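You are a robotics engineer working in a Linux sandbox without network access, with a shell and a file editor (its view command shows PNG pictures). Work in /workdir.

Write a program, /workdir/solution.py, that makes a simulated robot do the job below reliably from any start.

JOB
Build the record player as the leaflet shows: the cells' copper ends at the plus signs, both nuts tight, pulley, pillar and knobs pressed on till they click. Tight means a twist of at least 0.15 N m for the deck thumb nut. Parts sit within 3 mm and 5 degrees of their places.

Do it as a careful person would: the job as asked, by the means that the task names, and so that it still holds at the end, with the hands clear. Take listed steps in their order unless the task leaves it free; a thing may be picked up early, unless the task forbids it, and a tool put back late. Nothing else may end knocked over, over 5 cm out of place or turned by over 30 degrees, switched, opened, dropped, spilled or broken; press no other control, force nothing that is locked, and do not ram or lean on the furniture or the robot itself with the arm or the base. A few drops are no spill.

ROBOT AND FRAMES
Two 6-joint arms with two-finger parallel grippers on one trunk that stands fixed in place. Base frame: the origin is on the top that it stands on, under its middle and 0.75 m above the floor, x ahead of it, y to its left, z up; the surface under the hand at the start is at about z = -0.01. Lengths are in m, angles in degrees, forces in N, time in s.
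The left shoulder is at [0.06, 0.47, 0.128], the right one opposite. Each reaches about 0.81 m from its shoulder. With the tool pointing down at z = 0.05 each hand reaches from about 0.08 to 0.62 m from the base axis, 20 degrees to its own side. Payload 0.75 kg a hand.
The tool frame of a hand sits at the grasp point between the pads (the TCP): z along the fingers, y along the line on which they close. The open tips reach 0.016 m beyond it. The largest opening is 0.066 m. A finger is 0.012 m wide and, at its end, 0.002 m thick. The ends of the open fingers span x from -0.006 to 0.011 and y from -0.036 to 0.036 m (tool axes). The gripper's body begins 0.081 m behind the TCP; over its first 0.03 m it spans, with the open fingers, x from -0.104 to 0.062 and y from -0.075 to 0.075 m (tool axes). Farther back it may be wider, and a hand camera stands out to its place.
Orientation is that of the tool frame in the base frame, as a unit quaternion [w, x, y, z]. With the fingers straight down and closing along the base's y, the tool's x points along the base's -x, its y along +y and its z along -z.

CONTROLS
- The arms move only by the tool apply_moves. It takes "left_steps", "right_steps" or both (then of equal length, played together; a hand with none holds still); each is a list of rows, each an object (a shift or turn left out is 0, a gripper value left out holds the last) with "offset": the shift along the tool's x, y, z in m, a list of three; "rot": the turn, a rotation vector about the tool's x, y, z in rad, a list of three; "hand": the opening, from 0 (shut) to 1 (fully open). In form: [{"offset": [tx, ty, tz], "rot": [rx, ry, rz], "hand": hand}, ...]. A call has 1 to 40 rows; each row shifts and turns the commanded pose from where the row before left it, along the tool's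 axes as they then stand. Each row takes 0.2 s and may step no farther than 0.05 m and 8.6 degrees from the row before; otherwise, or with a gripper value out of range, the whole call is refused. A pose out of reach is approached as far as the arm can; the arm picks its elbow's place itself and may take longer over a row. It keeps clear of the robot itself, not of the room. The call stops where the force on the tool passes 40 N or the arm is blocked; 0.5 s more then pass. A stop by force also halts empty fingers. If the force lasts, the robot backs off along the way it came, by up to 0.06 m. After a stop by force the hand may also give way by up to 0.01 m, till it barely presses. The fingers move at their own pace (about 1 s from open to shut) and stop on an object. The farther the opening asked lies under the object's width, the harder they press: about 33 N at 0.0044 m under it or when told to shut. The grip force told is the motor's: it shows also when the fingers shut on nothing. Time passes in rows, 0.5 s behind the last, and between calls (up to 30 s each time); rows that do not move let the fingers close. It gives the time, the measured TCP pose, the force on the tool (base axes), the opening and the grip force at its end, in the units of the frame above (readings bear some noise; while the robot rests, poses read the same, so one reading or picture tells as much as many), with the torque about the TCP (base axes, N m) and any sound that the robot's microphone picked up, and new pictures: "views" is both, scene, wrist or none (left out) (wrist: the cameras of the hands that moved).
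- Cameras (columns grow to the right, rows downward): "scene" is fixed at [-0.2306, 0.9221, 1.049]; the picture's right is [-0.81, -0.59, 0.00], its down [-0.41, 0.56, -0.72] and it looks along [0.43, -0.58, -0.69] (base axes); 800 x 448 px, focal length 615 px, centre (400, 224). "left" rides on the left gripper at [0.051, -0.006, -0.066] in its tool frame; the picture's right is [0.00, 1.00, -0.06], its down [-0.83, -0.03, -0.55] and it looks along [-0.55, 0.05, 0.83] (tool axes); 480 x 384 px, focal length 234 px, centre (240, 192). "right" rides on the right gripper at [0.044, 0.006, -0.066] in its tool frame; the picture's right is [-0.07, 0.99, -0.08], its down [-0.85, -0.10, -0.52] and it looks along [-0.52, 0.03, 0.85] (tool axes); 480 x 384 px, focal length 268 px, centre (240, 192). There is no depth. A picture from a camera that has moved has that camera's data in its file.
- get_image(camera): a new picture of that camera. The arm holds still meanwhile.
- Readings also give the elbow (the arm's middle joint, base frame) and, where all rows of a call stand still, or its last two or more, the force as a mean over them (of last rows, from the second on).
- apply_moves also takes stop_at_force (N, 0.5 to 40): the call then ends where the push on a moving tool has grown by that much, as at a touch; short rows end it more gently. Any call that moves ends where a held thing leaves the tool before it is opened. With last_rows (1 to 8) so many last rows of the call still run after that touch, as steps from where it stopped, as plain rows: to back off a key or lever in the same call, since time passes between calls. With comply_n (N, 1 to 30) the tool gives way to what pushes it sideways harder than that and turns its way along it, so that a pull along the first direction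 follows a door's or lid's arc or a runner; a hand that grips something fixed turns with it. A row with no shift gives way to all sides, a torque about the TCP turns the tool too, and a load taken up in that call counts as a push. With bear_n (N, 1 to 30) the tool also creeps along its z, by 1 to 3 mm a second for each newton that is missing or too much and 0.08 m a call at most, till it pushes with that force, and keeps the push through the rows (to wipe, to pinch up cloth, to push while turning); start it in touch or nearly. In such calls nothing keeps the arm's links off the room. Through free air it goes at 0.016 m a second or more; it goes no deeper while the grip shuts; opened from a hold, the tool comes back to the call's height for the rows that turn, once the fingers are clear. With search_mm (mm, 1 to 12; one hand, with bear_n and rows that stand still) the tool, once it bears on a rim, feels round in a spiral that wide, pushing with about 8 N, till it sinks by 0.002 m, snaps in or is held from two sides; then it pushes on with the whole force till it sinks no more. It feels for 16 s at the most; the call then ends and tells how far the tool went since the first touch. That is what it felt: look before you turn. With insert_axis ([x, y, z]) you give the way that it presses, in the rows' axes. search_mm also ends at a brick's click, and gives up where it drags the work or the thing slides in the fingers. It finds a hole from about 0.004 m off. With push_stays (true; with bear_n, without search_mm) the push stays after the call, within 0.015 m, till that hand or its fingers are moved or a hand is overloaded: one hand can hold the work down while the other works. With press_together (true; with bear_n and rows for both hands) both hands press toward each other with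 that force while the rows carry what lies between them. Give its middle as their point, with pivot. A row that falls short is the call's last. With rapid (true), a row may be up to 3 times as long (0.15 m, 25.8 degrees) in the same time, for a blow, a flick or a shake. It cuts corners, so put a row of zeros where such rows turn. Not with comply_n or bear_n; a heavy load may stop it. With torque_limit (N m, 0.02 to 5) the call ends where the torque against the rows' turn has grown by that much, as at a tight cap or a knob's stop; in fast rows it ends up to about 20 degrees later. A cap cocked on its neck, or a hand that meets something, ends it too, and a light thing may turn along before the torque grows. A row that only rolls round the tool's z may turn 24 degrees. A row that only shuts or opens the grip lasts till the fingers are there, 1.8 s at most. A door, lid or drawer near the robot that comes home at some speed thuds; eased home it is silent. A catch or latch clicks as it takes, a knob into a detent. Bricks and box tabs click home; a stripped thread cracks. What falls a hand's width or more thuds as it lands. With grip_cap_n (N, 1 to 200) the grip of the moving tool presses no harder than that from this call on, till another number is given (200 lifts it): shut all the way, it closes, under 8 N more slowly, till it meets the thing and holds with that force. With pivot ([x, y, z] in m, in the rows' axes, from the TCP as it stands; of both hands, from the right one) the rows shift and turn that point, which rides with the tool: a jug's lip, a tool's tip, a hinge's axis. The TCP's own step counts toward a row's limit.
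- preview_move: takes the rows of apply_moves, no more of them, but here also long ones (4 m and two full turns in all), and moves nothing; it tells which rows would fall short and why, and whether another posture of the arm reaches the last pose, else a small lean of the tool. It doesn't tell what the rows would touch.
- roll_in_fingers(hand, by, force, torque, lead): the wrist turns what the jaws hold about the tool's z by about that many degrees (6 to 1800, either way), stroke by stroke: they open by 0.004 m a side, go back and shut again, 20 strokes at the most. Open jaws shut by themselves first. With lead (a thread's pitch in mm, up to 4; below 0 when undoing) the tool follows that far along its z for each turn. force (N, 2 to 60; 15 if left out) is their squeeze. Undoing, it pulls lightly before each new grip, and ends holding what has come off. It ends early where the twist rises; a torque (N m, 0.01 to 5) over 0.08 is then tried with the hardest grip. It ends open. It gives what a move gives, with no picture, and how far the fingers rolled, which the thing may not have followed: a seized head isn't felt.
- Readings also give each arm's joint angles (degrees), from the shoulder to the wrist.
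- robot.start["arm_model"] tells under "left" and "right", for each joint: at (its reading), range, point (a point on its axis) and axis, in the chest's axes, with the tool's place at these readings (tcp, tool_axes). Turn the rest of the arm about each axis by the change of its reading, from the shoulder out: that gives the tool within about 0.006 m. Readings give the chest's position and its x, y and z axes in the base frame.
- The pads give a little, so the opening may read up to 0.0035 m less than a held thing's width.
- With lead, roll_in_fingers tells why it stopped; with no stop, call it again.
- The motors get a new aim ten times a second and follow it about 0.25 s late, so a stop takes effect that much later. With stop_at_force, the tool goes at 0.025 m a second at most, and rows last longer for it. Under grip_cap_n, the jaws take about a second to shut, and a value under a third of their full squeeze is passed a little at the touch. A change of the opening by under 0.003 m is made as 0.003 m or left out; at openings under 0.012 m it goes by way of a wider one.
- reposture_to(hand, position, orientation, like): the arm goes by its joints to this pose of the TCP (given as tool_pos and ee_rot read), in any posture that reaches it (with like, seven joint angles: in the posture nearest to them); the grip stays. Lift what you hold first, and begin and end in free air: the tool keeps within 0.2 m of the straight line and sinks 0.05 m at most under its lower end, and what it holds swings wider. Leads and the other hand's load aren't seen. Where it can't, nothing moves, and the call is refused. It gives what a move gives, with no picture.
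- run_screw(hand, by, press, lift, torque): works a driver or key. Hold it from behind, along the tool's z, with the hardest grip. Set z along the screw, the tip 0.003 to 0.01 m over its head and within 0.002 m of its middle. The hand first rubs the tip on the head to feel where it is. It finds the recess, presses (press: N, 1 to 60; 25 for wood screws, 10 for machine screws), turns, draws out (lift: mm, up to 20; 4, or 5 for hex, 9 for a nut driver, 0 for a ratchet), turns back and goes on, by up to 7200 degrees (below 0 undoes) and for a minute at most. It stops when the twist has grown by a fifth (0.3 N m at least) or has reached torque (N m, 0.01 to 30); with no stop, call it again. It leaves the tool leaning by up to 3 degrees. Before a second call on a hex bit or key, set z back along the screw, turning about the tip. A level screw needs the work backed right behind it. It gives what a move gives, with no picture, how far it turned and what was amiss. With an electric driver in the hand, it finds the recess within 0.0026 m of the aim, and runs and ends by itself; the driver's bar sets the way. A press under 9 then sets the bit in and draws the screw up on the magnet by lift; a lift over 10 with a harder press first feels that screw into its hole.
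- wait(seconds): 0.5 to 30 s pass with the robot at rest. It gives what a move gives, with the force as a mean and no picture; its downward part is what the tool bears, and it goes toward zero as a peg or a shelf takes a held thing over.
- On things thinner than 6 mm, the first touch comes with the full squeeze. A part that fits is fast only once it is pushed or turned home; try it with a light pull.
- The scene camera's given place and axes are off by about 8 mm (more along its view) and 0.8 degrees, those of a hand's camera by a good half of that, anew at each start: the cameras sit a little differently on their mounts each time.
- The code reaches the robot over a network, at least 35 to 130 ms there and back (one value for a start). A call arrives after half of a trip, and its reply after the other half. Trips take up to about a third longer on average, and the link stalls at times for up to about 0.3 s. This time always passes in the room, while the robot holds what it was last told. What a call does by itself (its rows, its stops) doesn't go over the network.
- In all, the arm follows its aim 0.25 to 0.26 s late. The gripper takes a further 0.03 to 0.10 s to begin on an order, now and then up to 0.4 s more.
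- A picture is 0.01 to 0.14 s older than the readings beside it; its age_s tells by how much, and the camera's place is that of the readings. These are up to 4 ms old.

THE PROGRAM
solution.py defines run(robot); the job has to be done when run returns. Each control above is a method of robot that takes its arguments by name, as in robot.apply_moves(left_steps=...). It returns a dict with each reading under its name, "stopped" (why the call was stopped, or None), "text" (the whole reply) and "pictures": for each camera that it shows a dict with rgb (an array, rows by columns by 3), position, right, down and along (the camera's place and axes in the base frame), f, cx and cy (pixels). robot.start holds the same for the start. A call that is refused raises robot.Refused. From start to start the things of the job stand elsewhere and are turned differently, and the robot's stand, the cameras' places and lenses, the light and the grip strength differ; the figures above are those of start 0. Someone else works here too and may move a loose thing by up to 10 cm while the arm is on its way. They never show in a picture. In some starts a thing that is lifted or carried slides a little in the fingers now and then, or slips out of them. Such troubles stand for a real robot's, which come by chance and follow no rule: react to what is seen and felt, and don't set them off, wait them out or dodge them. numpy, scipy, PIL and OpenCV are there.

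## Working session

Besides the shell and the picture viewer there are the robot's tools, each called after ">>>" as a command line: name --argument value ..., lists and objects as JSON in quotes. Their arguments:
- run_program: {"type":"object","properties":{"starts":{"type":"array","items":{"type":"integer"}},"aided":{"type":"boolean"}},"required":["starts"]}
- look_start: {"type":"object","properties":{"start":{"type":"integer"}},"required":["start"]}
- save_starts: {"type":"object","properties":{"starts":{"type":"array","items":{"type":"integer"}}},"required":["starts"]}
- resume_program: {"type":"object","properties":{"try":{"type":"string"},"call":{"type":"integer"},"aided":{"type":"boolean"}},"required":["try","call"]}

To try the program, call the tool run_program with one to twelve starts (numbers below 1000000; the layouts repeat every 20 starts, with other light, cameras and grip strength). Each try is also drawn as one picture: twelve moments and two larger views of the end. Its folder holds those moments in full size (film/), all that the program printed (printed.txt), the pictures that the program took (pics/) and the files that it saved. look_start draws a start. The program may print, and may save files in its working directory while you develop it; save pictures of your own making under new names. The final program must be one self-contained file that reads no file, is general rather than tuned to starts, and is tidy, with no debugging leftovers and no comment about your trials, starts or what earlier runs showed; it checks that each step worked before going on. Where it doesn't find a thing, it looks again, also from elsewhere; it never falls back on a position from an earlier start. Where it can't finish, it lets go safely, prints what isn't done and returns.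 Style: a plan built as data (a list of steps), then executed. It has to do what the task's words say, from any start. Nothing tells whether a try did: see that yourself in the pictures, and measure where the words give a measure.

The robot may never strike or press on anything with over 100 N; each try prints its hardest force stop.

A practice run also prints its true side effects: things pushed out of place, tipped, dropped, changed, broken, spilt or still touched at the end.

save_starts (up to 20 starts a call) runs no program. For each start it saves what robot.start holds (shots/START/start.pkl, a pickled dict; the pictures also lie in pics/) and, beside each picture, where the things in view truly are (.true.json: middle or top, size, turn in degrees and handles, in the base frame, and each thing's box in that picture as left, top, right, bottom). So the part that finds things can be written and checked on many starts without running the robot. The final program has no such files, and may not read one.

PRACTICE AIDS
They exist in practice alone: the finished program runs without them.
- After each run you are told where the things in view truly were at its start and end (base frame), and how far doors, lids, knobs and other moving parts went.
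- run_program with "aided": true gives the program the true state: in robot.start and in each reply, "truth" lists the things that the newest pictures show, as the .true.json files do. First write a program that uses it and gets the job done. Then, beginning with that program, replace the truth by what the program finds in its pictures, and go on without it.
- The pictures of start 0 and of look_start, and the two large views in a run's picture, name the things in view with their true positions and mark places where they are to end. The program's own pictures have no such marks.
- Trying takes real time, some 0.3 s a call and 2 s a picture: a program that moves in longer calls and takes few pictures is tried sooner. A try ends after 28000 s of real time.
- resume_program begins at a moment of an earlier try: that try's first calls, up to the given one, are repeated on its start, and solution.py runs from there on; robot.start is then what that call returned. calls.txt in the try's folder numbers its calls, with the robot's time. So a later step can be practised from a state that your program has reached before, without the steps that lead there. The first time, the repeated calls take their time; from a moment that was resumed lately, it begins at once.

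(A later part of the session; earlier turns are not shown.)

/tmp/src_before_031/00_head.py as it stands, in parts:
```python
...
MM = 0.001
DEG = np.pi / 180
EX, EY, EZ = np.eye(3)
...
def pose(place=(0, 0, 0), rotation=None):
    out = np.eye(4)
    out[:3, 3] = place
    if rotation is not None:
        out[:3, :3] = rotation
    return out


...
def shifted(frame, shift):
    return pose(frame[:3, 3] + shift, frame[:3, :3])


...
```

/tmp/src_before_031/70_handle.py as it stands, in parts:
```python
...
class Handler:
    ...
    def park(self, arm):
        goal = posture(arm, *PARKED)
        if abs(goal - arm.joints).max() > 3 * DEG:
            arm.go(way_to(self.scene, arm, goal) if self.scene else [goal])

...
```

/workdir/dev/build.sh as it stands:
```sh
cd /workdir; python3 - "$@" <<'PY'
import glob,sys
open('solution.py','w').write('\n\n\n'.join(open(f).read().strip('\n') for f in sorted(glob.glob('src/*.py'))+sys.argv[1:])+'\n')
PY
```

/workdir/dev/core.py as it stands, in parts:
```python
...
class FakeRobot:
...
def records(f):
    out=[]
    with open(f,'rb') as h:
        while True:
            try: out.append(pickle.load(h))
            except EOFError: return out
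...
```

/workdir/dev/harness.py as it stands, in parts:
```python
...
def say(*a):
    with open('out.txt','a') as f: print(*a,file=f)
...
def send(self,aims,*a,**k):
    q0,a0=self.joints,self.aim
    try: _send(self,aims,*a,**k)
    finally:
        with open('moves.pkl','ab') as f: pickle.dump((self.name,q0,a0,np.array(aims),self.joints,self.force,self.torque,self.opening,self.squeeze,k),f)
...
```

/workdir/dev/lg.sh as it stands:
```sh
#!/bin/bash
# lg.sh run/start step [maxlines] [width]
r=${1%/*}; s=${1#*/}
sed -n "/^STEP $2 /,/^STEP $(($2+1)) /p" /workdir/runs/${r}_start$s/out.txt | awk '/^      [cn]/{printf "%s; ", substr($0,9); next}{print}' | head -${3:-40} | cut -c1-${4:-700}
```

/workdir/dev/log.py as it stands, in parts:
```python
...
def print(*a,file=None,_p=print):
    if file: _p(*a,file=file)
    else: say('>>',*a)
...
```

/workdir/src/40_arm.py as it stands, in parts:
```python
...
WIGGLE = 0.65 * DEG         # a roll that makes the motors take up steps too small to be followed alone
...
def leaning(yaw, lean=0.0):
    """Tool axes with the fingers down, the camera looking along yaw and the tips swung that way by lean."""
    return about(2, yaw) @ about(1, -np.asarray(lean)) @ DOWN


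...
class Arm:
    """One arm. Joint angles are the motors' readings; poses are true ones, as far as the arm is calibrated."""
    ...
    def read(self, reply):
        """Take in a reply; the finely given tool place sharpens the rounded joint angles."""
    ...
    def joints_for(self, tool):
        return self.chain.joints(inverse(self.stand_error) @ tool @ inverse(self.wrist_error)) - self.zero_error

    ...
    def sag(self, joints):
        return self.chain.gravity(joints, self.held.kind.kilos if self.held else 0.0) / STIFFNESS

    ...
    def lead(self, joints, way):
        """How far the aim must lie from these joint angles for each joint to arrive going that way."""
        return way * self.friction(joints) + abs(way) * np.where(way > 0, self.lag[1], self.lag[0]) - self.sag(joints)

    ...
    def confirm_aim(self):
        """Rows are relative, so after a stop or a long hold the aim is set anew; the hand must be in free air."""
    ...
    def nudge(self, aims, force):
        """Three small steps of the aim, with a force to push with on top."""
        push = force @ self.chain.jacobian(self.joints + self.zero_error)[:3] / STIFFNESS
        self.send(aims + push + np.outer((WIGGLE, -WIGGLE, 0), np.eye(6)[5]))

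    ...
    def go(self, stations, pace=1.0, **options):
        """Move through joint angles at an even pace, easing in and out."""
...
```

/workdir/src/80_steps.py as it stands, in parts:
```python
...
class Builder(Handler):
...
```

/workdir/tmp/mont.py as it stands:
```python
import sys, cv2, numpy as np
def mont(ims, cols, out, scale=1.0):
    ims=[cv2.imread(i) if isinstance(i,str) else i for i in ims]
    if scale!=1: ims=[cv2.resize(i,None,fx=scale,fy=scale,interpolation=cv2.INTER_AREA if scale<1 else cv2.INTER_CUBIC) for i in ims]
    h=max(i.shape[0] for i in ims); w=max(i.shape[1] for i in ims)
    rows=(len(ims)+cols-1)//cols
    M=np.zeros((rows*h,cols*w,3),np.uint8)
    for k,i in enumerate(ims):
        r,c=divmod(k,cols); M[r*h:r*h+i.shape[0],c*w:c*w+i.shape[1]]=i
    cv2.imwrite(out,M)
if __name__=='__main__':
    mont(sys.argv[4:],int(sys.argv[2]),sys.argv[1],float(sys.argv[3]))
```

```bash
cd /workdir && cat src/20_kit.py
```

```text
# ---------------------------------------------------------------------------
# The kit at its nominal size (mm); the deck's axes are the case's when it is on
# ---------------------------------------------------------------------------

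# Colours against the board's grey: log red/green, log blue/green and log brightness; means, then spreads.
PAINTS = {
    "grey": ((0.0, 0.0, 0.0), (0.05, 0.05, 0.25)),
    "cream": ((0.06, -0.15, 0.55), (0.05, 0.06, 0.2)),
    "wood": ((0.43, -0.42, -0.1), (0.08, 0.12, 0.3)),
    "pine": ((0.29, -0.47, -0.3), (0.08, 0.1, 0.4)),
    "black": ((0.05, -0.06, -1.0), (0.06, 0.09, 0.4)),
    "dark": ((0.03, -0.03, -0.75), (0.05, 0.06, 0.3)),
    "steel": ((0.05, -0.06, 0.2), (0.06, 0.08, 0.45)),
    "brass": ((0.27, -0.85, -0.3), (0.08, 0.22, 0.35)),
    "copper": ((0.58, -0.62, -0.5), (0.12, 0.2, 0.35)),
    "brown": ((0.28, -0.18, -0.65), (0.09, 0.1, 0.35)),
    "red": ((0.82, -0.07, -0.35), (0.24, 0.13, 0.35)),
    "teal": ((-0.53, -0.02, -0.25), (0.14, 0.08, 0.35)),
    "blue": ((-0.11, 0.28, -1.0), (0.1, 0.14, 0.45)),
}

FLOOR, RIM, DECK_TOP, DECK_THICKNESS = 10, 45, 50.4, 4
BOARD_HALF, BOARD_THICKNESS = (430, 180), 12
STUDS = ((122, -82), (-122, 82))
HOLDERS = ((-60, 36), (-60, -36))
KNOB_SHAFTS = ((36, -80), (76, -80))
MOTOR_AXIS, SPEAKER_AXIS, PILLAR_AXIS, IDLER_AXIS, PLATTER_AXIS = (61.5, 65.8), (70, -20), (108, 55), (37.5, 65.8), (-35, 5)
ARM_REST, TUBE_HEIGHT = (108, -12.2), 9


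def build_board(shape):
    shape.spacing = 15
    return shape.block((*np.negative(BOARD_HALF), -BOARD_THICKNESS), (*BOARD_HALF, 0), "grey")


def build_case(shape):
    shape.spacing = 5
    shape.tray((0, 0), (140, 100), 8, 3.6, FLOOR, RIM, "wood").solid((0, 0, FLOOR / 2), (132, 92, FLOOR / 2))
    shape.spacing = 3
    for x, y in HOLDERS:
        shape.tray((x, y), (29.6, 16.9), 3.4, FLOOR, FLOOR, 20.3, "black")
        for sign, paint in ((42, "red"), (-42, "black")):
            shape.polygon([(x + sign + 9 * i, y + 9 * j, FLOOR) for i, j in SQUARE])
            for i, j in SQUARE:
                shape.patch((x + sign + 5.5 * i, y + 5.5 * j, FLOOR), (2, 2), paint, 0.6)
    for x, y in STUDS:
        shape.block((x - 10, y - 10, FLOOR), (x + 10, y + 10, RIM), "pine")
        shape.lathe([(3, RIM, "steel"), (3, 63, "steel"), (0, 63, None)], (x, y, 0), rounding=1)
    for axis, outer, inner, top in ((MOTOR_AXIS, 18.3, 15.5, 18), (SPEAKER_AXIS, 17.6, 14.2, 16)):
        shape.lathe([(outer + 5, FLOOR, None), (outer, FLOOR, "black"), (outer, top, "black"), (inner, top, "black"),
                     (inner, FLOOR, None), (0, FLOOR, None)], (*axis, 0), filled=False)
    return shape


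def build_deck(shape):
    shape.spacing = 6
    shape.block((-140, -100, -DECK_THICKNESS), (140, 100, 0), "cream")
    shape.spacing = 2
    for axis, radius in ((STUDS[0], 3.3), (STUDS[1], 3.3), (MOTOR_AXIS, 6.4), (PILLAR_AXIS, 4.9)):
        shape.circle((*axis, 0), radius)
    shape.lathe([(15, 0, None), (11.7, 0, "steel"), (11.7, 15.5, "steel"), (0, 15.5, None)], (*PLATTER_AXIS, 0),
                rounding=2)
    for axis, collar, top in ((IDLER_AXIS, 4.8, 14.4), (KNOB_SHAFTS[0], 2.9, 11.8), (KNOB_SHAFTS[1], 2.9, 11.8)):
        shape.lathe([(9, 0, None), (5.9, 0, "steel"), (5.9, collar, "steel"), (2.9, collar, "steel"),
                     (2.9, top, "steel"), (0, top, None)], (*axis, 0), rounding=0.5)
    x, y = ARM_REST
    shape.block((x - 7.5, y - 3.55, 0), (x + 7.5, y + 3.55, 20.8), "black")
    for side in (1, -1):
        shape.block((x + 4.5 * side, y - 3.55, 20.8), (x + 7.5 * side, y + 3.55, 29), "black")
    return shape


def build_tone_arm(shape):
    shape.lathe([(0, 0, "steel"), (9, 0, "steel"), (9, 18, "steel"), (0, 18, None)], rounding=0.5)
    shape.lathe([(3, -91, "steel"), (3, -8.5, None)], (0, 0, TUBE_HEIGHT), EY)
    shape.lathe([(4, 8.5, "steel"), (4, 16, "steel"), (2.9, 16, "steel"), (2.9, 34.4, "steel"), (0, 34.4, None)],
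                (0, 0, TUBE_HEIGHT), EY, rounding=0.4)
    return shape.block((-7.5, -113.6, 1), (7.5, -91, 13.3), "red", rounding=0.6)


def turned_from(*profile, rounding=0.6):
    return lambda shape: shape.lathe(profile, rounding=rounding)


def ring(radius, height, bore, paint):
    return turned_from((0, 0, None), (bore, 0, paint), (radius, 0, paint), (radius, height, paint),
                       (bore, height, None), (0, height, None))


@dataclass(frozen=True)
class Hold:
    """A portion of a part that the fingers can take across its axis."""
    middle: tuple
    width: float
    bite: float                 # how far the fingertips reach beyond the middle
    axis: tuple = (0, 0, 1)
    one_way: bool = False       # the fingers close along the portion's x only
    spare: bool = False         # good only for taking the part out of a tight spot


def around_or_by_ends(low, high, width, bite):
    middle = (0, 0, (low + high) / 2)
    return (Hold(middle, width, bite), Hold(middle, high - low, 4, (1, 0, 0), one_way=True, spare=True),
            Hold(middle, width, bite - 4, spare=True))


@dataclass(frozen=True)
class Kind:
    name: str
    build: object
    holds: tuple = ()
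    paint: str = None           # the colour that gives it away
    mark: tuple = None          # the middle and the radius of that colour
    tilts: tuple = (0,)         # the ways it may lie: turns about its y axis, in degrees
    rests: tuple = (0,)         # the tilts at which it may be set down
    nods: tuple = ()            # more ways it may lie: turns about its x axis
    is_round: bool = True       # the same all round its z axis
    two_way: bool = False       # the same upside down
    rim: tuple = None           # the radius and the height of a circle that shows from above
    kilos: float = 0.0


BOARD = Kind("board", build_board)
CASE = Kind("case", build_case)
DECK = Kind("deck", build_deck, (Hold((*PLATTER_AXIS, 8), 23.4, 5.3, one_way=True),), is_round=False, kilos=0.2)
SPEAKER = Kind(
    "speaker",
    turned_from((0, 0, "steel"), (14, 0, "steel"), (14, 17, "steel"), (26, 17, "steel"), (26, 27, "steel"),
                (23, 27, "dark"), (23, 28, "dark"), (0, 28, None), rounding=1.0),
    (Hold((0, 0, 22), 52, 8),), "dark", (0, 0, 24, 20), (0, 25, 57, 180), (0, 57), rim=(25, 27), kilos=0.06)
MOTOR = Kind(
    "motor",
    turned_from((0, 0, "steel"), (14.8, 0, "steel"), (14.8, 11.2, "blue"), (14.8, 21, "steel"), (14.8, 30, "steel"),
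                (5, 30, "steel"), (5, 44, "steel"), (2, 44, "steel"), (2, 53, "steel"), (0, 53, None), rounding=1.0),
    (Hold((0, 0, 21), 30, 7), Hold((0, 0, 21), 30, 3, spare=True)), "blue", (0, 0, 16, 24), (0, 25, 90), (0, 90),
    rim=(15, 30), kilos=0.06)
CELL = Kind(
    "cell",
    turned_from((0, -25, "teal"), (12.8, -25, "teal"), (12.8, 9.2, "copper"), (12.8, 24, "copper"), (0, 24, None),
                rounding=1.2),
    around_or_by_ends(-25, 25, 26, 6), "teal", (0, 0, -8, 14), (70, 90, 110, 0, 180), (90,), kilos=0.06)
NUT = Kind("nut", ring(12.1, 12, 2.8, "brass"), around_or_by_ends(0, 12, 25, 3.5), "brass", (0, 0, 7, 12),
           (0, 28, 55, 90), (0, 25), two_way=True, rim=(12, 11))
PULLEY = Kind("pulley", ring(6.9, 12, 1.9, "brass"), around_or_by_ends(0, 12, 14, 3.5), "brass", (0, 0, 7, 7),
              (0, 40, 90), (0, 20, 90), two_way=True)
WEIGHT = Kind("counterweight", ring(8.85, 13.8, 3.05, "brass"), around_or_by_ends(0, 13.8, 18, 3.0), "brass",
              (0, 0, 7, 9), (0, 67, 90), (0, 90), two_way=True)
KNOB = Kind(
    "knob",
    turned_from((0, 0, None), (3, 0, "brown"), (10.8, 0, "brown"), (10.8, 16, "brown"), (0, 16, None), rounding=1.6),
    around_or_by_ends(0, 16, 22, 5.5), "brown", (0, 0, 9, 11), (0, 28, 55, 90, 180), (0, 90), rim=(10.5, 15))
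IDLER = Kind(
    "idler",
    turned_from((0, 0, "red"), (15.9, 0, "red"), (15.9, 9, "red"), (11.2, 9, "steel"), (11.2, 9.8, "steel"),
                (2.7, 9.8, None), (0, 9.8, None), rounding=0.5),
    (Hold((0, 0, 5), 32, 2.5),), "red", (0, 0, 7, 20), (0, 25, 90, 180), (0, 90))
PILLAR = Kind(
    "pillar",
    turned_from((0, 0, "steel"), (4.3, 0, "steel"), (4.3, 10, "dark"), (10.9, 10, "dark"), (10.9, 26, "dark"),
                (2.8, 26, "steel"), (2.8, 40, "steel"), (0, 40, None)),
    (Hold((0, 0, 18), 22, 5.3), Hold((0, 0, 18), 22, 2.2, spare=True)), "dark", (0, 0, 18, 11), (0, 75, 90, 105), (90,))
PLATTER = Kind(
    "platter",
    turned_from((0, 0, "steel"), (77.9, 0, "steel"), (77.9, 8.5, "steel"), (73.8, 8.5, "dark"), (73.8, 10, "dark"),
                (18.6, 10, "steel"), (18.6, 22, "steel"), (2.5, 22, "steel"), (2.5, 25, "steel"), (0, 25, None),
                rounding=1.2),
    (Hold((0, 0, 16), 38, 3.4),), "dark", (0, 0, 10, 75), (0, 8), rim=(76, 9), kilos=0.25)
TONE_ARM = Kind("tone arm", build_tone_arm,
                (Hold((0, 0, 9), 18, 6, one_way=True), Hold((0, -35, TUBE_HEIGHT), 6, 4, (0, 1, 0), spare=True)),
                "red", (0, -102, 8, 10), (0, 90, -90), (0, 25, -25, 90), (-8, -4, 4, 8), is_round=False)
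STAND = Kind("pillar's stand", lambda shape: shape.block((-12, -12, 0), (12, 12, 12), "cream").circle((0, 0, 12), 5.5),
             (), "cream", (0, 0, 9, 13), is_round=False)
KINDS = (SPEAKER, MOTOR, CELL, NUT, PULLEY, WEIGHT, KNOB, IDLER, PILLAR, PLATTER, TONE_ARM, STAND)
```

```bash
cd /workdir && cat > dev/creeps.py <<'E'
exec(open('/workdir/dev/core.py').read())
allr=[]
for d in sorted(glob.glob('/workdir/runs/02[59]_start*')):
    st=int(d.split('start')[1]); M=records(d+'/moves.pkl'); R=[]; a=Arm(FakeRobot(st%20),'right')
    for i,(n,q0,a0,aims,q,F,T,o,sq,k) in enumerate(M):
        if n=='right' and len(aims)==3 and not k and abs(aims[0][5]-aims[1][5])>.8*DEG and (sq<3 and M[i-1][8]<3 or i>len(M)-60):
            want=(aims[2]-aims[1])[:5]*5; w2=(aims[1]-aims[0])[:5]*2.5
            ok=(abs(want-w2)<.03*DEG)&(abs(want)>.07*DEG)
            rev=np.sign(want)!=np.sign((a0+a.sag(q0)-q0)[:5])
            R.append((np.where(ok,((q-q0)[:5]-want)*np.sign(want),np.nan)/DEG,rev,want/DEG))
    E=np.array([r[0] for r in R]); V=np.array([r[1] for r in R]); allr+=R
    print(st,len(R),'rev',np.nanmedian(np.where(V,E,np.nan),0),'same',np.nanmedian(np.where(~V,E,np.nan),0))
E,V,W=(np.array([r[k] for r in allr]) for k in range(3))
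for name,s in (('rev',V),('same',~V)):
  for lo,hi in ((.07,.2),(.2,.4),(.4,3)):
    X=np.where(s&(abs(W)>lo)&(abs(W)<hi),E,np.nan); print(name,lo,np.isfinite(X).sum(0),np.nanmedian(X,0),np.diff(np.nanpercentile(X,(16,84),0),axis=0)[0]/2)
E
python3 dev/creeps.py 2>/dev/null
```

```text
21 158 rev [ 0.05 -0.02 -0.08 -0.11  0.04] same [-0.08 -0.1  -0.14 -0.03 -0.17]
22 63 rev [ 0.03 -0.05 -0.11  0.   -0.  ] same [ 0.01 -0.03  0.02 -0.16  0.02]
23 81 rev [ 0.01 -0.07 -0.03 -0.05 -0.01] same [-0.    0.06  0.03  0.09 -0.07]
24 68 rev [-0.09 -0.09  0.   -0.1   0.05] same [-0.04 -0.06 -0.06 -0.01 -0.18]
26 83 rev [-0.07  0.08  0.08 -0.09 -0.01] same [-0.08  0.01  0.01 -0.01 -0.14]
29 44 rev [-0.02 -0.15 -0.03 -0.02 -0.27] same [-0.15 -0.19 -0.04 -0.   -0.26]
31 86 rev [-0.07  0.08  0.34  0.1   0.05] same [-0.33  0.09  0.03 -0.04  0.01]
32 76 rev [ 0.04  0.12 -0.06  0.01  0.1 ] same [-0.05 -0.11 -0.15  0.04 -0.1 ]
34 72 rev [ 0.04 -0.01 -0.11  0.09  0.03] same [-0.11 -0.04  0.02 -0.1  -0.09]
36 67 rev [-0.07 -0.18  0.01 -0.07  0.  ] same [-0.11 -0.04 -0.04 -0.07 -0.01]
40 41 rev [ 0.02  0.07  0.06 -0.   -0.  ] same [-0.09 -0.04 -0.02 -0.01  0.01]
45 71 rev [0.01 0.05 0.11 0.09 0.05] same [-0.04 -0.03 -0.03  0.01  0.03]
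47 62 rev [-0.07  0.03  0.17  0.14  0.07] same [-0.02  0.02  0.02 -0.04 -0.15]
48 73 rev [-0.03 -0.03  0.14  0.1   0.06] same [-0.03 -0.02  0.01  0.07 -0.03]
49 31 rev [-0.05  0.03 -0.1   0.02 -0.03] same [-0.09 -0.05 -0.01  0.02 -0.13]
50 73 rev [-0.06 -0.08  0.03  0.19  0.01] same [-0.09 -0.01  0.04 -0.08 -0.03]
53 69 rev [-0.08  0.    0.17  0.02  0.14] same [-0.07  0.07  0.02 -0.02 -0.02]
55 60 rev [ 0.09 -0.15  0.02  0.03  0.09] same [-0.02 -0.05 -0.01  0.05  0.  ]
57 93 rev [ 0.    0.06  0.28 -0.04  0.12] same [-0.14  0.03 -0.07 -0.12  0.01]
58 70 rev [-0.02 -0.05 -0.04 -0.02 -0.02] same [-0.15 -0.06 -0.04 -0.01 -0.11]
rev 0.07 [130  70  92 156  53] [0.01 0.03 0.06 0.02 0.01] [0.12 0.15 0.21 0.16 0.31]
rev 0.2 [ 30  51  68  40 104] [-0.08 -0.04  0.05 -0.05  0.09] [0.13 0.18 0.3  0.19 0.25]
rev 0.4 [  6  45 102  15 218] [-0.14 -0.04  0.12 -0.02  0.  ] [0.12 0.15 0.34 0.14 0.24]
same 0.07 [244 153 147 362 102] [-0.04 -0.05  0.05 -0.01 -0.01] [0.08 0.16 0.18 0.14 0.2 ]
same 0.2 [ 97 214 261 178 134] [-0.13 -0.01 -0.02 -0.05 -0.12] [0.16 0.19 0.18 0.2  0.21]
same 0.4 [ 45 469 396  72 487] [-0.87 -0.02 -0.06 -0.13 -0.06] [0.63 0.17 0.28 0.33 0.25]
```

```bash
cd /workdir && python3 dev/show.py 4 380 029/57:163:counter 029/57:164:counter 029/57:165:counter 029/57:173:counter 029/57:163:tone 029/57:164:tone 029/57:165:tone 029/57:173:tone;  bash dev/lg.sh 029/57 14 70 3000 | grep '^\[' | sed 's/\] [0-9+]* [-0-9]*;/;/g; s/\[//g' | head -5 | cut -c1-900
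```

```text
1.0 -2.3 -0.7; 1.9 -2.4 0.1; 2.6 0.6 1.0; -0.7 -3.9 -2.3; -1.0 -2.8 -2.4; -1.1 -4.5 -2.9; -0.2 -1.1 0.8; 2.8 0.1 0.5; -1.3 -2.6 -2.3; -1.3 -2.3 -2.3;    TEXT heard: pop
-3.1 -4.5 -0.9; -3.0 -4.2 -0.7; -0.4 0.2 0.9; 1.0 0.5 1.9; -2.0 -2.5 -0.7; -2.1 -1.1 -0.8; -3.5 -4.0 -0.1; -3.5 -4.0 0.2; -0.2 0.5 1.8; 2.8 -0.5 2.1; 2.4 0.2 1.7; -1.5 -2.1 0.1; -2.4 -1.9 -0.1; -3.4 -5.4 -1.0; -3.6 -4.8 -1.1; 0.3 0.6 1.5; 1.4 -0.8 2.2; 2.2 1.4 1.2; -1.2 -2.0 -0.4; -1.8 -0.1 -1.0; -3.1 -2.8 -1.3; -3.8 -3.2 -0.4; 0.5 0.2 1.4; 0.7 1.1 1.6; -1.5 -2.7 -0.8; -1.1 0.2 -0.4; -3.0 -3.6 -0.4; -3.8 -2.8 5.4; 1.0 -0.5 1.9; 2.4 -0.5 1.8; 1.7 1.1 1.6; -2.3 -1.0 -0.3; 0.1 -0.3 -1.6; -1.2 -0.2 4.3; -1.1 -4.0 -1.3; 1.0 0.3 1.7; 1.3 1.7 1.4; -0.4 -1.9 -1.1; -1.1 -0.6 -1.0; -1.9 -4.1 0.1; -2.2 -3.3 0.2;   NOT IN pecks 8 at -2.2 -3.3 0.2] lean 15
0.7 -1.9 -1.5; 2.0 -1.4 -0.7; -2.0 -3.1 -1.9; -1.6 -3.5 -1.1; -3.4 -4.8 -1.6; -3.3 -4.6 -1.4; -0.8 0.1 -0.7; 1.9 -1.0 -0.7; 2.4 1.0 -0.2; -0.8 -3.1 -1.4; -2.3 -0.3 -2.7; -3.5 -4.1 -1.7; -4.0 -3.6 0.4; 0.1 -0.3 -0.0; 2.8 0.1 -0.1; -1.6 -1.6 -0.4; -0.3 -0.9 -0.8; -3.7 -3.2 -0.7; -4.7 -4.5 0.4; -3.7 -5.1 0.6; 0.2 1.1 -1.0; 2.4 0.2 -1.2; 2.2 1.2 0.4; -1.6 -1.8 -0.9; -1.4 -0.6 -0.8; -3.4 -4.9 0.2; -3.6 -2.4 0.7; 0.2 0.6 -0.1; 2.6 -0.7 0.8; 2.6 1.7 0.2; -1.1 -1.9 -1.2; -1.9 0.5 -1.2; -3.9 -3.5 -1.7; -5.0 -2.9 2.9; -4.9 -2.5 1.5; -0.3 -0.3 -0.2; 2.7 0.7 0.3; -1.0 -2.4 -1.9; -1.6 -1.3 -3.4; -3.1 -2.4 -1.2; -3.7 -2.8 -0.6; 0.4 0.4 0.1; 1.1 0.6 0.8; -0.7 -2.1 -0.8; -2.4 0.2 -1.4; -3.8 -1.6 -2.0; -4.2 -1.6 -0.2; 0.9 -0.0 -0.5; 2.8 0.5 0.3; 2.4 2.3 -0.3; 2.0 0.7 1.1; -1.6 -1.0 -0.8; -1.5 0.4 -0.0; -2.8 -2.3 -0.2; -3.6 -2.3 -0.8; -4.1 -1.1 4.0;   NOT IN pecks 8 at -4.1 -1.1 4.0] lean 15
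2.1 -0.9 -3.7; 2.2 -1.8 -0.7; 1.9 0.1 0.3; -0.7 -2.7 -4.0; -1.0 -1.6 -0.8; -2.2 -3.9 -2.3; -3.3 -5.0 -1.7; -3.3 -4.0 -0.2; 0.4 -0.6 0.2; 2.3 0.2 0.0; -1.6 -1.4 -2.5; -1.1 0.7 2.5; -2.9 -2.4 -0.1; -3.3 -3.4 0.6; 0.6 0.2 0.1; 2.2 -0.2 0.1; 2.3 1.6 1.0; -1.7 -0.2 -2.0; -2.5 -0.8 -1.4; -3.0 -3.8 -0.8; -3.2 -3.7 -1.2; 0.9 -1.1 0.2; 1.3 1.0 1.3; -1.8 -1.4 -1.9; -1.5 -0.8 -1.7; -3.0 -2.6 -3.2; -3.2 -3.0 -1.3; 0.4 -0.3 0.2; 2.9 0.9 1.7; -2.0 -0.6 -0.9; -0.9 0.6 1.3; -2.7 -2.6 -0.9; -3.5 -2.7 -0.8; -0.4 0.9 0.3; 1.5 2.1 2.5; -1.3 -0.4 -1.2; -1.9 0.8 1.9; -2.8 -1.9 1.2; -3.7 -3.3 1.5; -3.2 -2.7 1.6; 1.0 1.0 2.1; -1.8 -0.6 -0.9; -2.4 1.5 4.4; -3.0 -1.9 1.8; -3.6 -1.4 1.8; 0.1 1.8 0.8; 1.3 2.7 2.0; -1.4 -0.1 -0.9; -0.2 3.0 3.6; -3.1 -0.4 -1.2; -3.9 -1.7 -0.5; -3.9 -1.1 2.7;   NOT IN pecks 8 at -3.9 -1.1 2.7] lean 15
0.2 1.6 -0.5; 0.2 1.6 -0.5; 0.2 1.6 -0.6; 0.2 1.7 -0.6;   measure deck  0.55 moved -0.3 -0.2 0.2] tilt 0 pic 168
```

View /workdir/tmp/a.png

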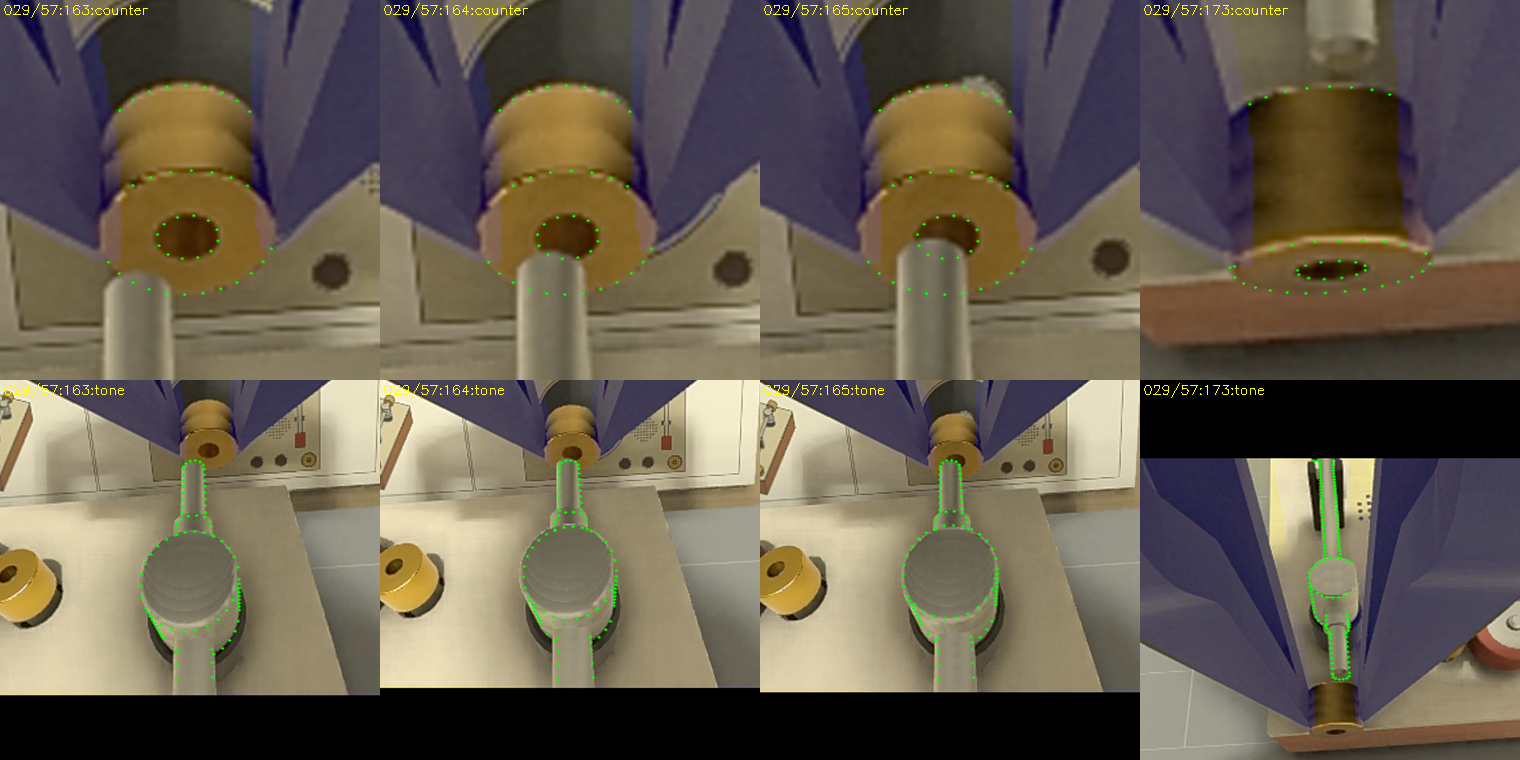

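```bash
cd /workdir && cat > body.py <<'E'
def run(robot):
    b=Builder(robot); arm=b.arms[1]; b.park(b.arms[0])
    def mm(v): return ' '.join('%.1f'%x for x in np.ravel(v)/MM)
    for way,mouth in ((-EX,pose((.515,-.11,.11),leaning(0,14*DEG))),(-EZ,pose((.47,-.10,.12),leaning(.7,0)))):
        arm.go([arm.joints_for(shifted(mouth,-.008*way))],opening=.02,rest=2); arm.sure_of_aim=False; arm.confirm_aim()
        for back,rows in ((8,6),(5,3)):
          off=np.zeros(3)
          for k in range(5):
            Q=lambda s:arm.joints_for(np.array([shifted(mouth,off+x*MM*way) for x in s]))
            sign=np.sign(np.diff(Q([0,1]),axis=0)[0]); A=lambda s,d=1:np.array([q+arm.lead(q,d*sign) for q in Q(s)])
            arm.send(A([-back/2,-back,-back],-1))
            arm.send(A(np.linspace(-back,0,rows+1)[1:])+np.outer(np.r_[np.zeros(rows-3),WIGGLE,-WIGGLE,0],np.eye(6)[5])); out=[mm((arm.tool-mouth)[:3,3])]; e=(arm.tool-mouth)[:3,3]
            for j in range(3):
                arm.nudge(A(2.5*j+np.array([1,2,2.5])),np.zeros(3)); out.append(mm((arm.tool-mouth)[:3,3]-2.5*MM*(j+1)*way))
            say(back,k,'; '.join(out)); off=off-e/(k+1)
    b.park(arm)
E
bash dev/build.sh dev/harness.py body.py
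```

```text
(no output)
```

>>> run_program --starts '[57,40]' --aided true

```text
start 57: the program ran to its end; ended at 149 s after 108 calls; force stops 0; side effects: none; picture: runs/032_start57/film.png
truly, at the start (base frame, m): record player case middle [0.417, -0.015, 0.039], turned -84.0 degrees; turntable motor middle [0.255, -0.23, 0.034], turned -84.0 degrees; small loudspeaker middle [0.329, -0.41, 0.022], turned 97.0 degrees; baby cell middle [0.178, 0.06, 0.021], turned -171.0 degrees; baby cell middle [0.17, -0.052, 0.016], turned 179.0 degrees; deck plate middle [0.334, 0.262, 0.033], turned -174.0 degrees; idler wheel middle [0.344, -0.275, 0.013], turned -84.0 degrees; turntable platter middle [0.472, -0.244, 0.02], turned 9.0 degrees; tone arm middle [0.289, -0.044, 0.017], turned -174.0 degrees; counterweight middle [0.127, -0.006, 0.005], turned 67.0 degrees; deck thumb nut middle [0.404, -0.424, 0.014], turned 104.0 degrees; deck thumb nut middle [0.45, -0.426, 0.014], turned -155.0 degrees; motor pulley middle [0.332, -0.212, 0.014], turned -84.0 degrees; tone arm pillar middle [0.324, -0.343, 0.028], turned -127.0 degrees; push-on control cap middle [0.17, -0.345, 0.004], turned -48.0 degrees; push-on control cap middle [0.555, -0.376, 0.016], turned -10.0 degrees
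truly, at the end (base frame, m): record player case middle [0.417, -0.015, 0.039], turned -84.0 degrees; turntable motor middle [0.255, -0.23, 0.034], turned -84.0 degrees; small loudspeaker middle [0.329, -0.41, 0.022], turned 97.0 degrees; baby cell middle [0.178, 0.06, 0.021], turned -171.0 degrees; baby cell middle [0.17, -0.052, 0.016], turned 179.0 degrees; deck plate middle [0.334, 0.262, 0.033], turned -174.0 degrees; idler wheel middle [0.344, -0.275, 0.013], turned -84.0 degrees; turntable platter middle [0.472, -0.244, 0.02], turned 9.0 degrees; tone arm middle [0.289, -0.044, 0.017], turned -174.0 degrees; counterweight middle [0.127, -0.006, 0.005], turned 67.0 degrees; deck thumb nut middle [0.404, -0.424, 0.014], turned 104.0 degrees; deck thumb nut middle [0.45, -0.426, 0.014], turned -155.0 degrees; motor pulley middle [0.332, -0.212, 0.014], turned -84.0 degrees; tone arm pillar middle [0.324, -0.343, 0.028], turned -127.0 degrees; push-on control cap middle [0.17, -0.345, 0.004], turned -48.0 degrees; push-on control cap middle [0.555, -0.376, 0.016], turned -10.0 degrees

start 40: the program ran to its end; ended at 140 s after 108 calls; force stops 0; side effects: none; picture: runs/032_start40/film.png
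truly, at the start (base frame, m): record player case middle [0.435, 0.076, 0.033], turned -90.0 degrees; turntable motor middle [0.237, -0.114, 0.028], turned -93.0 degrees; small loudspeaker middle [0.2, -0.255, 0.016], turned -124.0 degrees; baby cell middle [0.301, 0.166, 0.014], turned -93.0 degrees; baby cell middle [0.259, 0.093, 0.014], turned 87.0 degrees; deck plate middle [0.397, 0.37, 0.026], turned 167.0 degrees; idler wheel middle [0.316, -0.173, 0.007], turned -93.0 degrees; turntable platter middle [0.448, -0.184, 0.014], turned 166.0 degrees; tone arm middle [0.151, 0.172, -0.001], turned -128.0 degrees; counterweight middle [0.222, 0.283, 0.01], turned 93.0 degrees; deck thumb nut middle [0.404, -0.327, 0.008], turned 165.0 degrees; deck thumb nut middle [0.462, -0.323, 0.008], turned 124.0 degrees; motor pulley middle [0.315, -0.109, 0.008], turned -93.0 degrees; tone arm pillar middle [0.335, -0.225, 0.013], turned -171.0 degrees; push-on control cap middle [0.246, -0.331, 0.01], turned -50.0 degrees; push-on control cap middle [0.342, -0.356, -0.002], turned -175.0 degrees
truly, at the end (base frame, m): record player case middle [0.435, 0.076, 0.033], turned -90.0 degrees; turntable motor middle [0.237, -0.114, 0.028], turned -93.0 degrees; small loudspeaker middle [0.2, -0.255, 0.016], turned -124.0 degrees; baby cell middle [0.301, 0.166, 0.014], turned -93.0 degrees; baby cell middle [0.259, 0.093, 0.014], turned 87.0 degrees; deck plate middle [0.397, 0.37, 0.026], turned 167.0 degrees; idler wheel middle [0.316, -0.173, 0.007], turned -93.0 degrees; turntable platter middle [0.448, -0.184, 0.014], turned 166.0 degrees; tone arm middle [0.151, 0.172, -0.001], turned -128.0 degrees; counterweight middle [0.222, 0.283, 0.01], turned 93.0 degrees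; deck thumb nut middle [0.404, -0.327, 0.008], turned 165.0 degrees; deck thumb nut middle [0.462, -0.323, 0.008], turned 124.0 degrees; motor pulley middle [0.315, -0.109, 0.008], turned -93.0 degrees; tone arm pillar middle [0.335, -0.225, 0.013], turned -171.0 degrees; push-on control cap middle [0.246, -0.331, 0.01], turned -50.0 degrees; push-on control cap middle [0.342, -0.356, -0.002], turned -175.0 degrees
```

```bash
cd /workdir && cat runs/032_start57/out.txt runs/032_start40/out.txt
```

```text
8 0 0.2 -0.0 -0.3; -0.6 -0.1 -1.0; -0.0 -0.6 0.2; 0.2 -0.9 0.6
8 1 -0.5 0.4 -0.5; 0.4 -0.1 0.5; 0.5 -0.4 -0.2; -0.8 0.8 0.2
8 2 1.0 -1.1 -0.3; -0.5 0.2 0.2; 0.1 -0.5 0.4; -0.2 -0.3 0.0
8 3 -0.1 0.6 -0.6; -0.5 -0.1 0.6; 0.6 0.6 0.5; -0.7 0.0 -0.6
8 4 -0.1 -0.3 0.3; -0.4 0.4 -0.0; 0.0 0.6 -0.2; -0.3 1.1 0.2
5 0 -0.8 -0.1 -1.0; -0.8 -0.3 -0.7; -1.1 0.1 -0.3; -0.6 -0.2 -1.3
5 1 -0.2 0.3 -0.1; 1.1 0.6 0.1; -0.6 0.1 1.0; 0.3 0.6 0.5
5 2 0.2 -0.4 -0.1; 0.1 0.6 0.8; -0.4 -0.3 0.4; 0.1 -0.3 -0.2
5 3 0.5 -0.1 0.5; 0.6 -0.3 0.8; 0.6 -0.4 0.2; 0.2 0.8 0.6
5 4 1.0 0.2 0.3; 0.3 -0.9 0.8; 0.6 -0.7 0.3; -0.3 0.2 -0.4
8 0 -0.8 0.3 0.5; -1.2 -0.6 1.2; -1.4 0.8 2.1; -0.4 0.9 4.6
8 1 -0.1 0.8 0.5; -0.4 0.5 0.3; -0.1 0.4 0.4; -1.0 0.0 2.8
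8 2 0.4 -0.3 0.3; 0.2 -0.5 -0.3; 0.2 -0.9 2.2; 0.1 -0.3 3.0
8 3 0.6 -0.0 3.1; 0.2 -0.4 0.5; 0.5 -0.1 0.3; -0.1 -0.8 -0.0
8 4 -0.0 -0.4 3.9; 0.3 0.0 6.2; 0.6 0.0 4.4; 0.6 0.5 6.0
5 0 0.7 0.0 2.5; 0.3 -0.6 2.4; -1.0 -0.5 1.5; -0.6 -0.7 4.8
5 1 -0.5 -1.0 -1.0; -0.1 -0.6 0.2; -0.9 -1.2 2.0; 0.1 -0.8 2.9
5 2 0.1 -0.4 -1.3; 0.5 -0.0 0.9; -0.1 -0.2 1.5; 0.1 0.1 -1.3
5 3 -0.1 -0.4 -1.0; 0.4 0.2 1.2; 0.5 -0.2 -1.1; 0.1 -0.7 -0.6
5 4 0.2 -0.1 -0.5; -0.5 -1.1 1.1; -0.6 -0.9 6.4; 0.5 0.6 5.0
8 0 1.2 -1.2 -0.3; 1.5 -1.5 -0.6; 0.3 -0.3 -0.3; 0.2 -1.3 -0.7
8 1 0.4 -1.5 0.2; -0.1 0.0 -0.0; -0.9 0.3 -0.0; -1.3 1.0 -0.2
8 2 -0.4 0.4 0.7; -0.5 1.1 -0.4; -1.4 2.6 -0.0; -1.0 1.4 -0.7
8 3 -1.4 1.7 -1.1; -1.6 1.9 -0.8; -0.9 0.9 -0.7; -1.7 1.1 -0.5
8 4 -0.6 0.6 -0.5; -1.6 1.9 -0.5; -0.7 1.0 -0.7; -1.1 1.5 -1.3
5 0 1.1 0.3 -1.4; 0.8 -0.8 -0.9; -0.5 -0.5 -0.4; -0.6 -0.4 -0.3
5 1 -0.7 -0.2 1.5; -0.3 -1.3 1.0; -0.9 -2.1 0.5; -2.2 -0.8 0.1
5 2 -0.5 -1.0 -0.4; -0.6 -1.8 -0.2; -0.2 -0.4 0.1; -1.1 0.2 -0.1
5 3 -0.9 0.3 -0.5; -0.5 -0.6 -0.2; -0.8 0.1 -0.2; -0.7 -1.2 0.4
5 4 -0.7 -0.7 -0.1; -0.6 -1.1 0.2; -0.7 0.2 -0.3; -0.6 -0.3 -0.4
8 0 -0.5 0.9 4.6; -0.6 0.5 3.3; -1.0 0.5 3.6; -0.8 0.8 2.7
8 1 -1.4 0.1 -3.7; -0.7 0.9 -2.9; -1.1 0.4 -0.4; -0.3 -0.0 1.1
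8 2 -0.4 0.1 -3.0; -0.0 0.5 -0.8; 0.1 0.1 -0.3; 0.3 0.8 0.4
8 3 0.2 -0.3 -0.9; -0.1 -0.2 -1.6; 0.1 0.3 0.3; 0.1 0.6 0.3
8 4 0.1 0.9 3.8; -0.4 0.5 -0.7; -0.2 -0.1 1.0; -1.4 -0.7 1.0
5 0 -0.0 0.7 3.2; -0.2 0.4 4.7; -0.9 0.4 3.5; -0.5 -0.4 1.7
5 1 -0.5 -0.1 -3.1; -0.6 0.3 -2.8; -1.3 -0.9 -0.3; -0.1 0.2 1.8
5 2 -0.4 0.2 -0.1; -2.3 -1.0 1.1; -0.3 -0.2 -0.6; -0.6 -0.3 1.9
5 3 -0.9 -0.5 -0.7; -1.2 -0.4 2.0; -0.8 -0.1 2.8; -0.7 0.1 3.5
5 4 0.4 0.1 -0.3; -0.4 -0.0 -0.8; -0.4 -0.0 1.3; -1.5 -0.7 0.1
```

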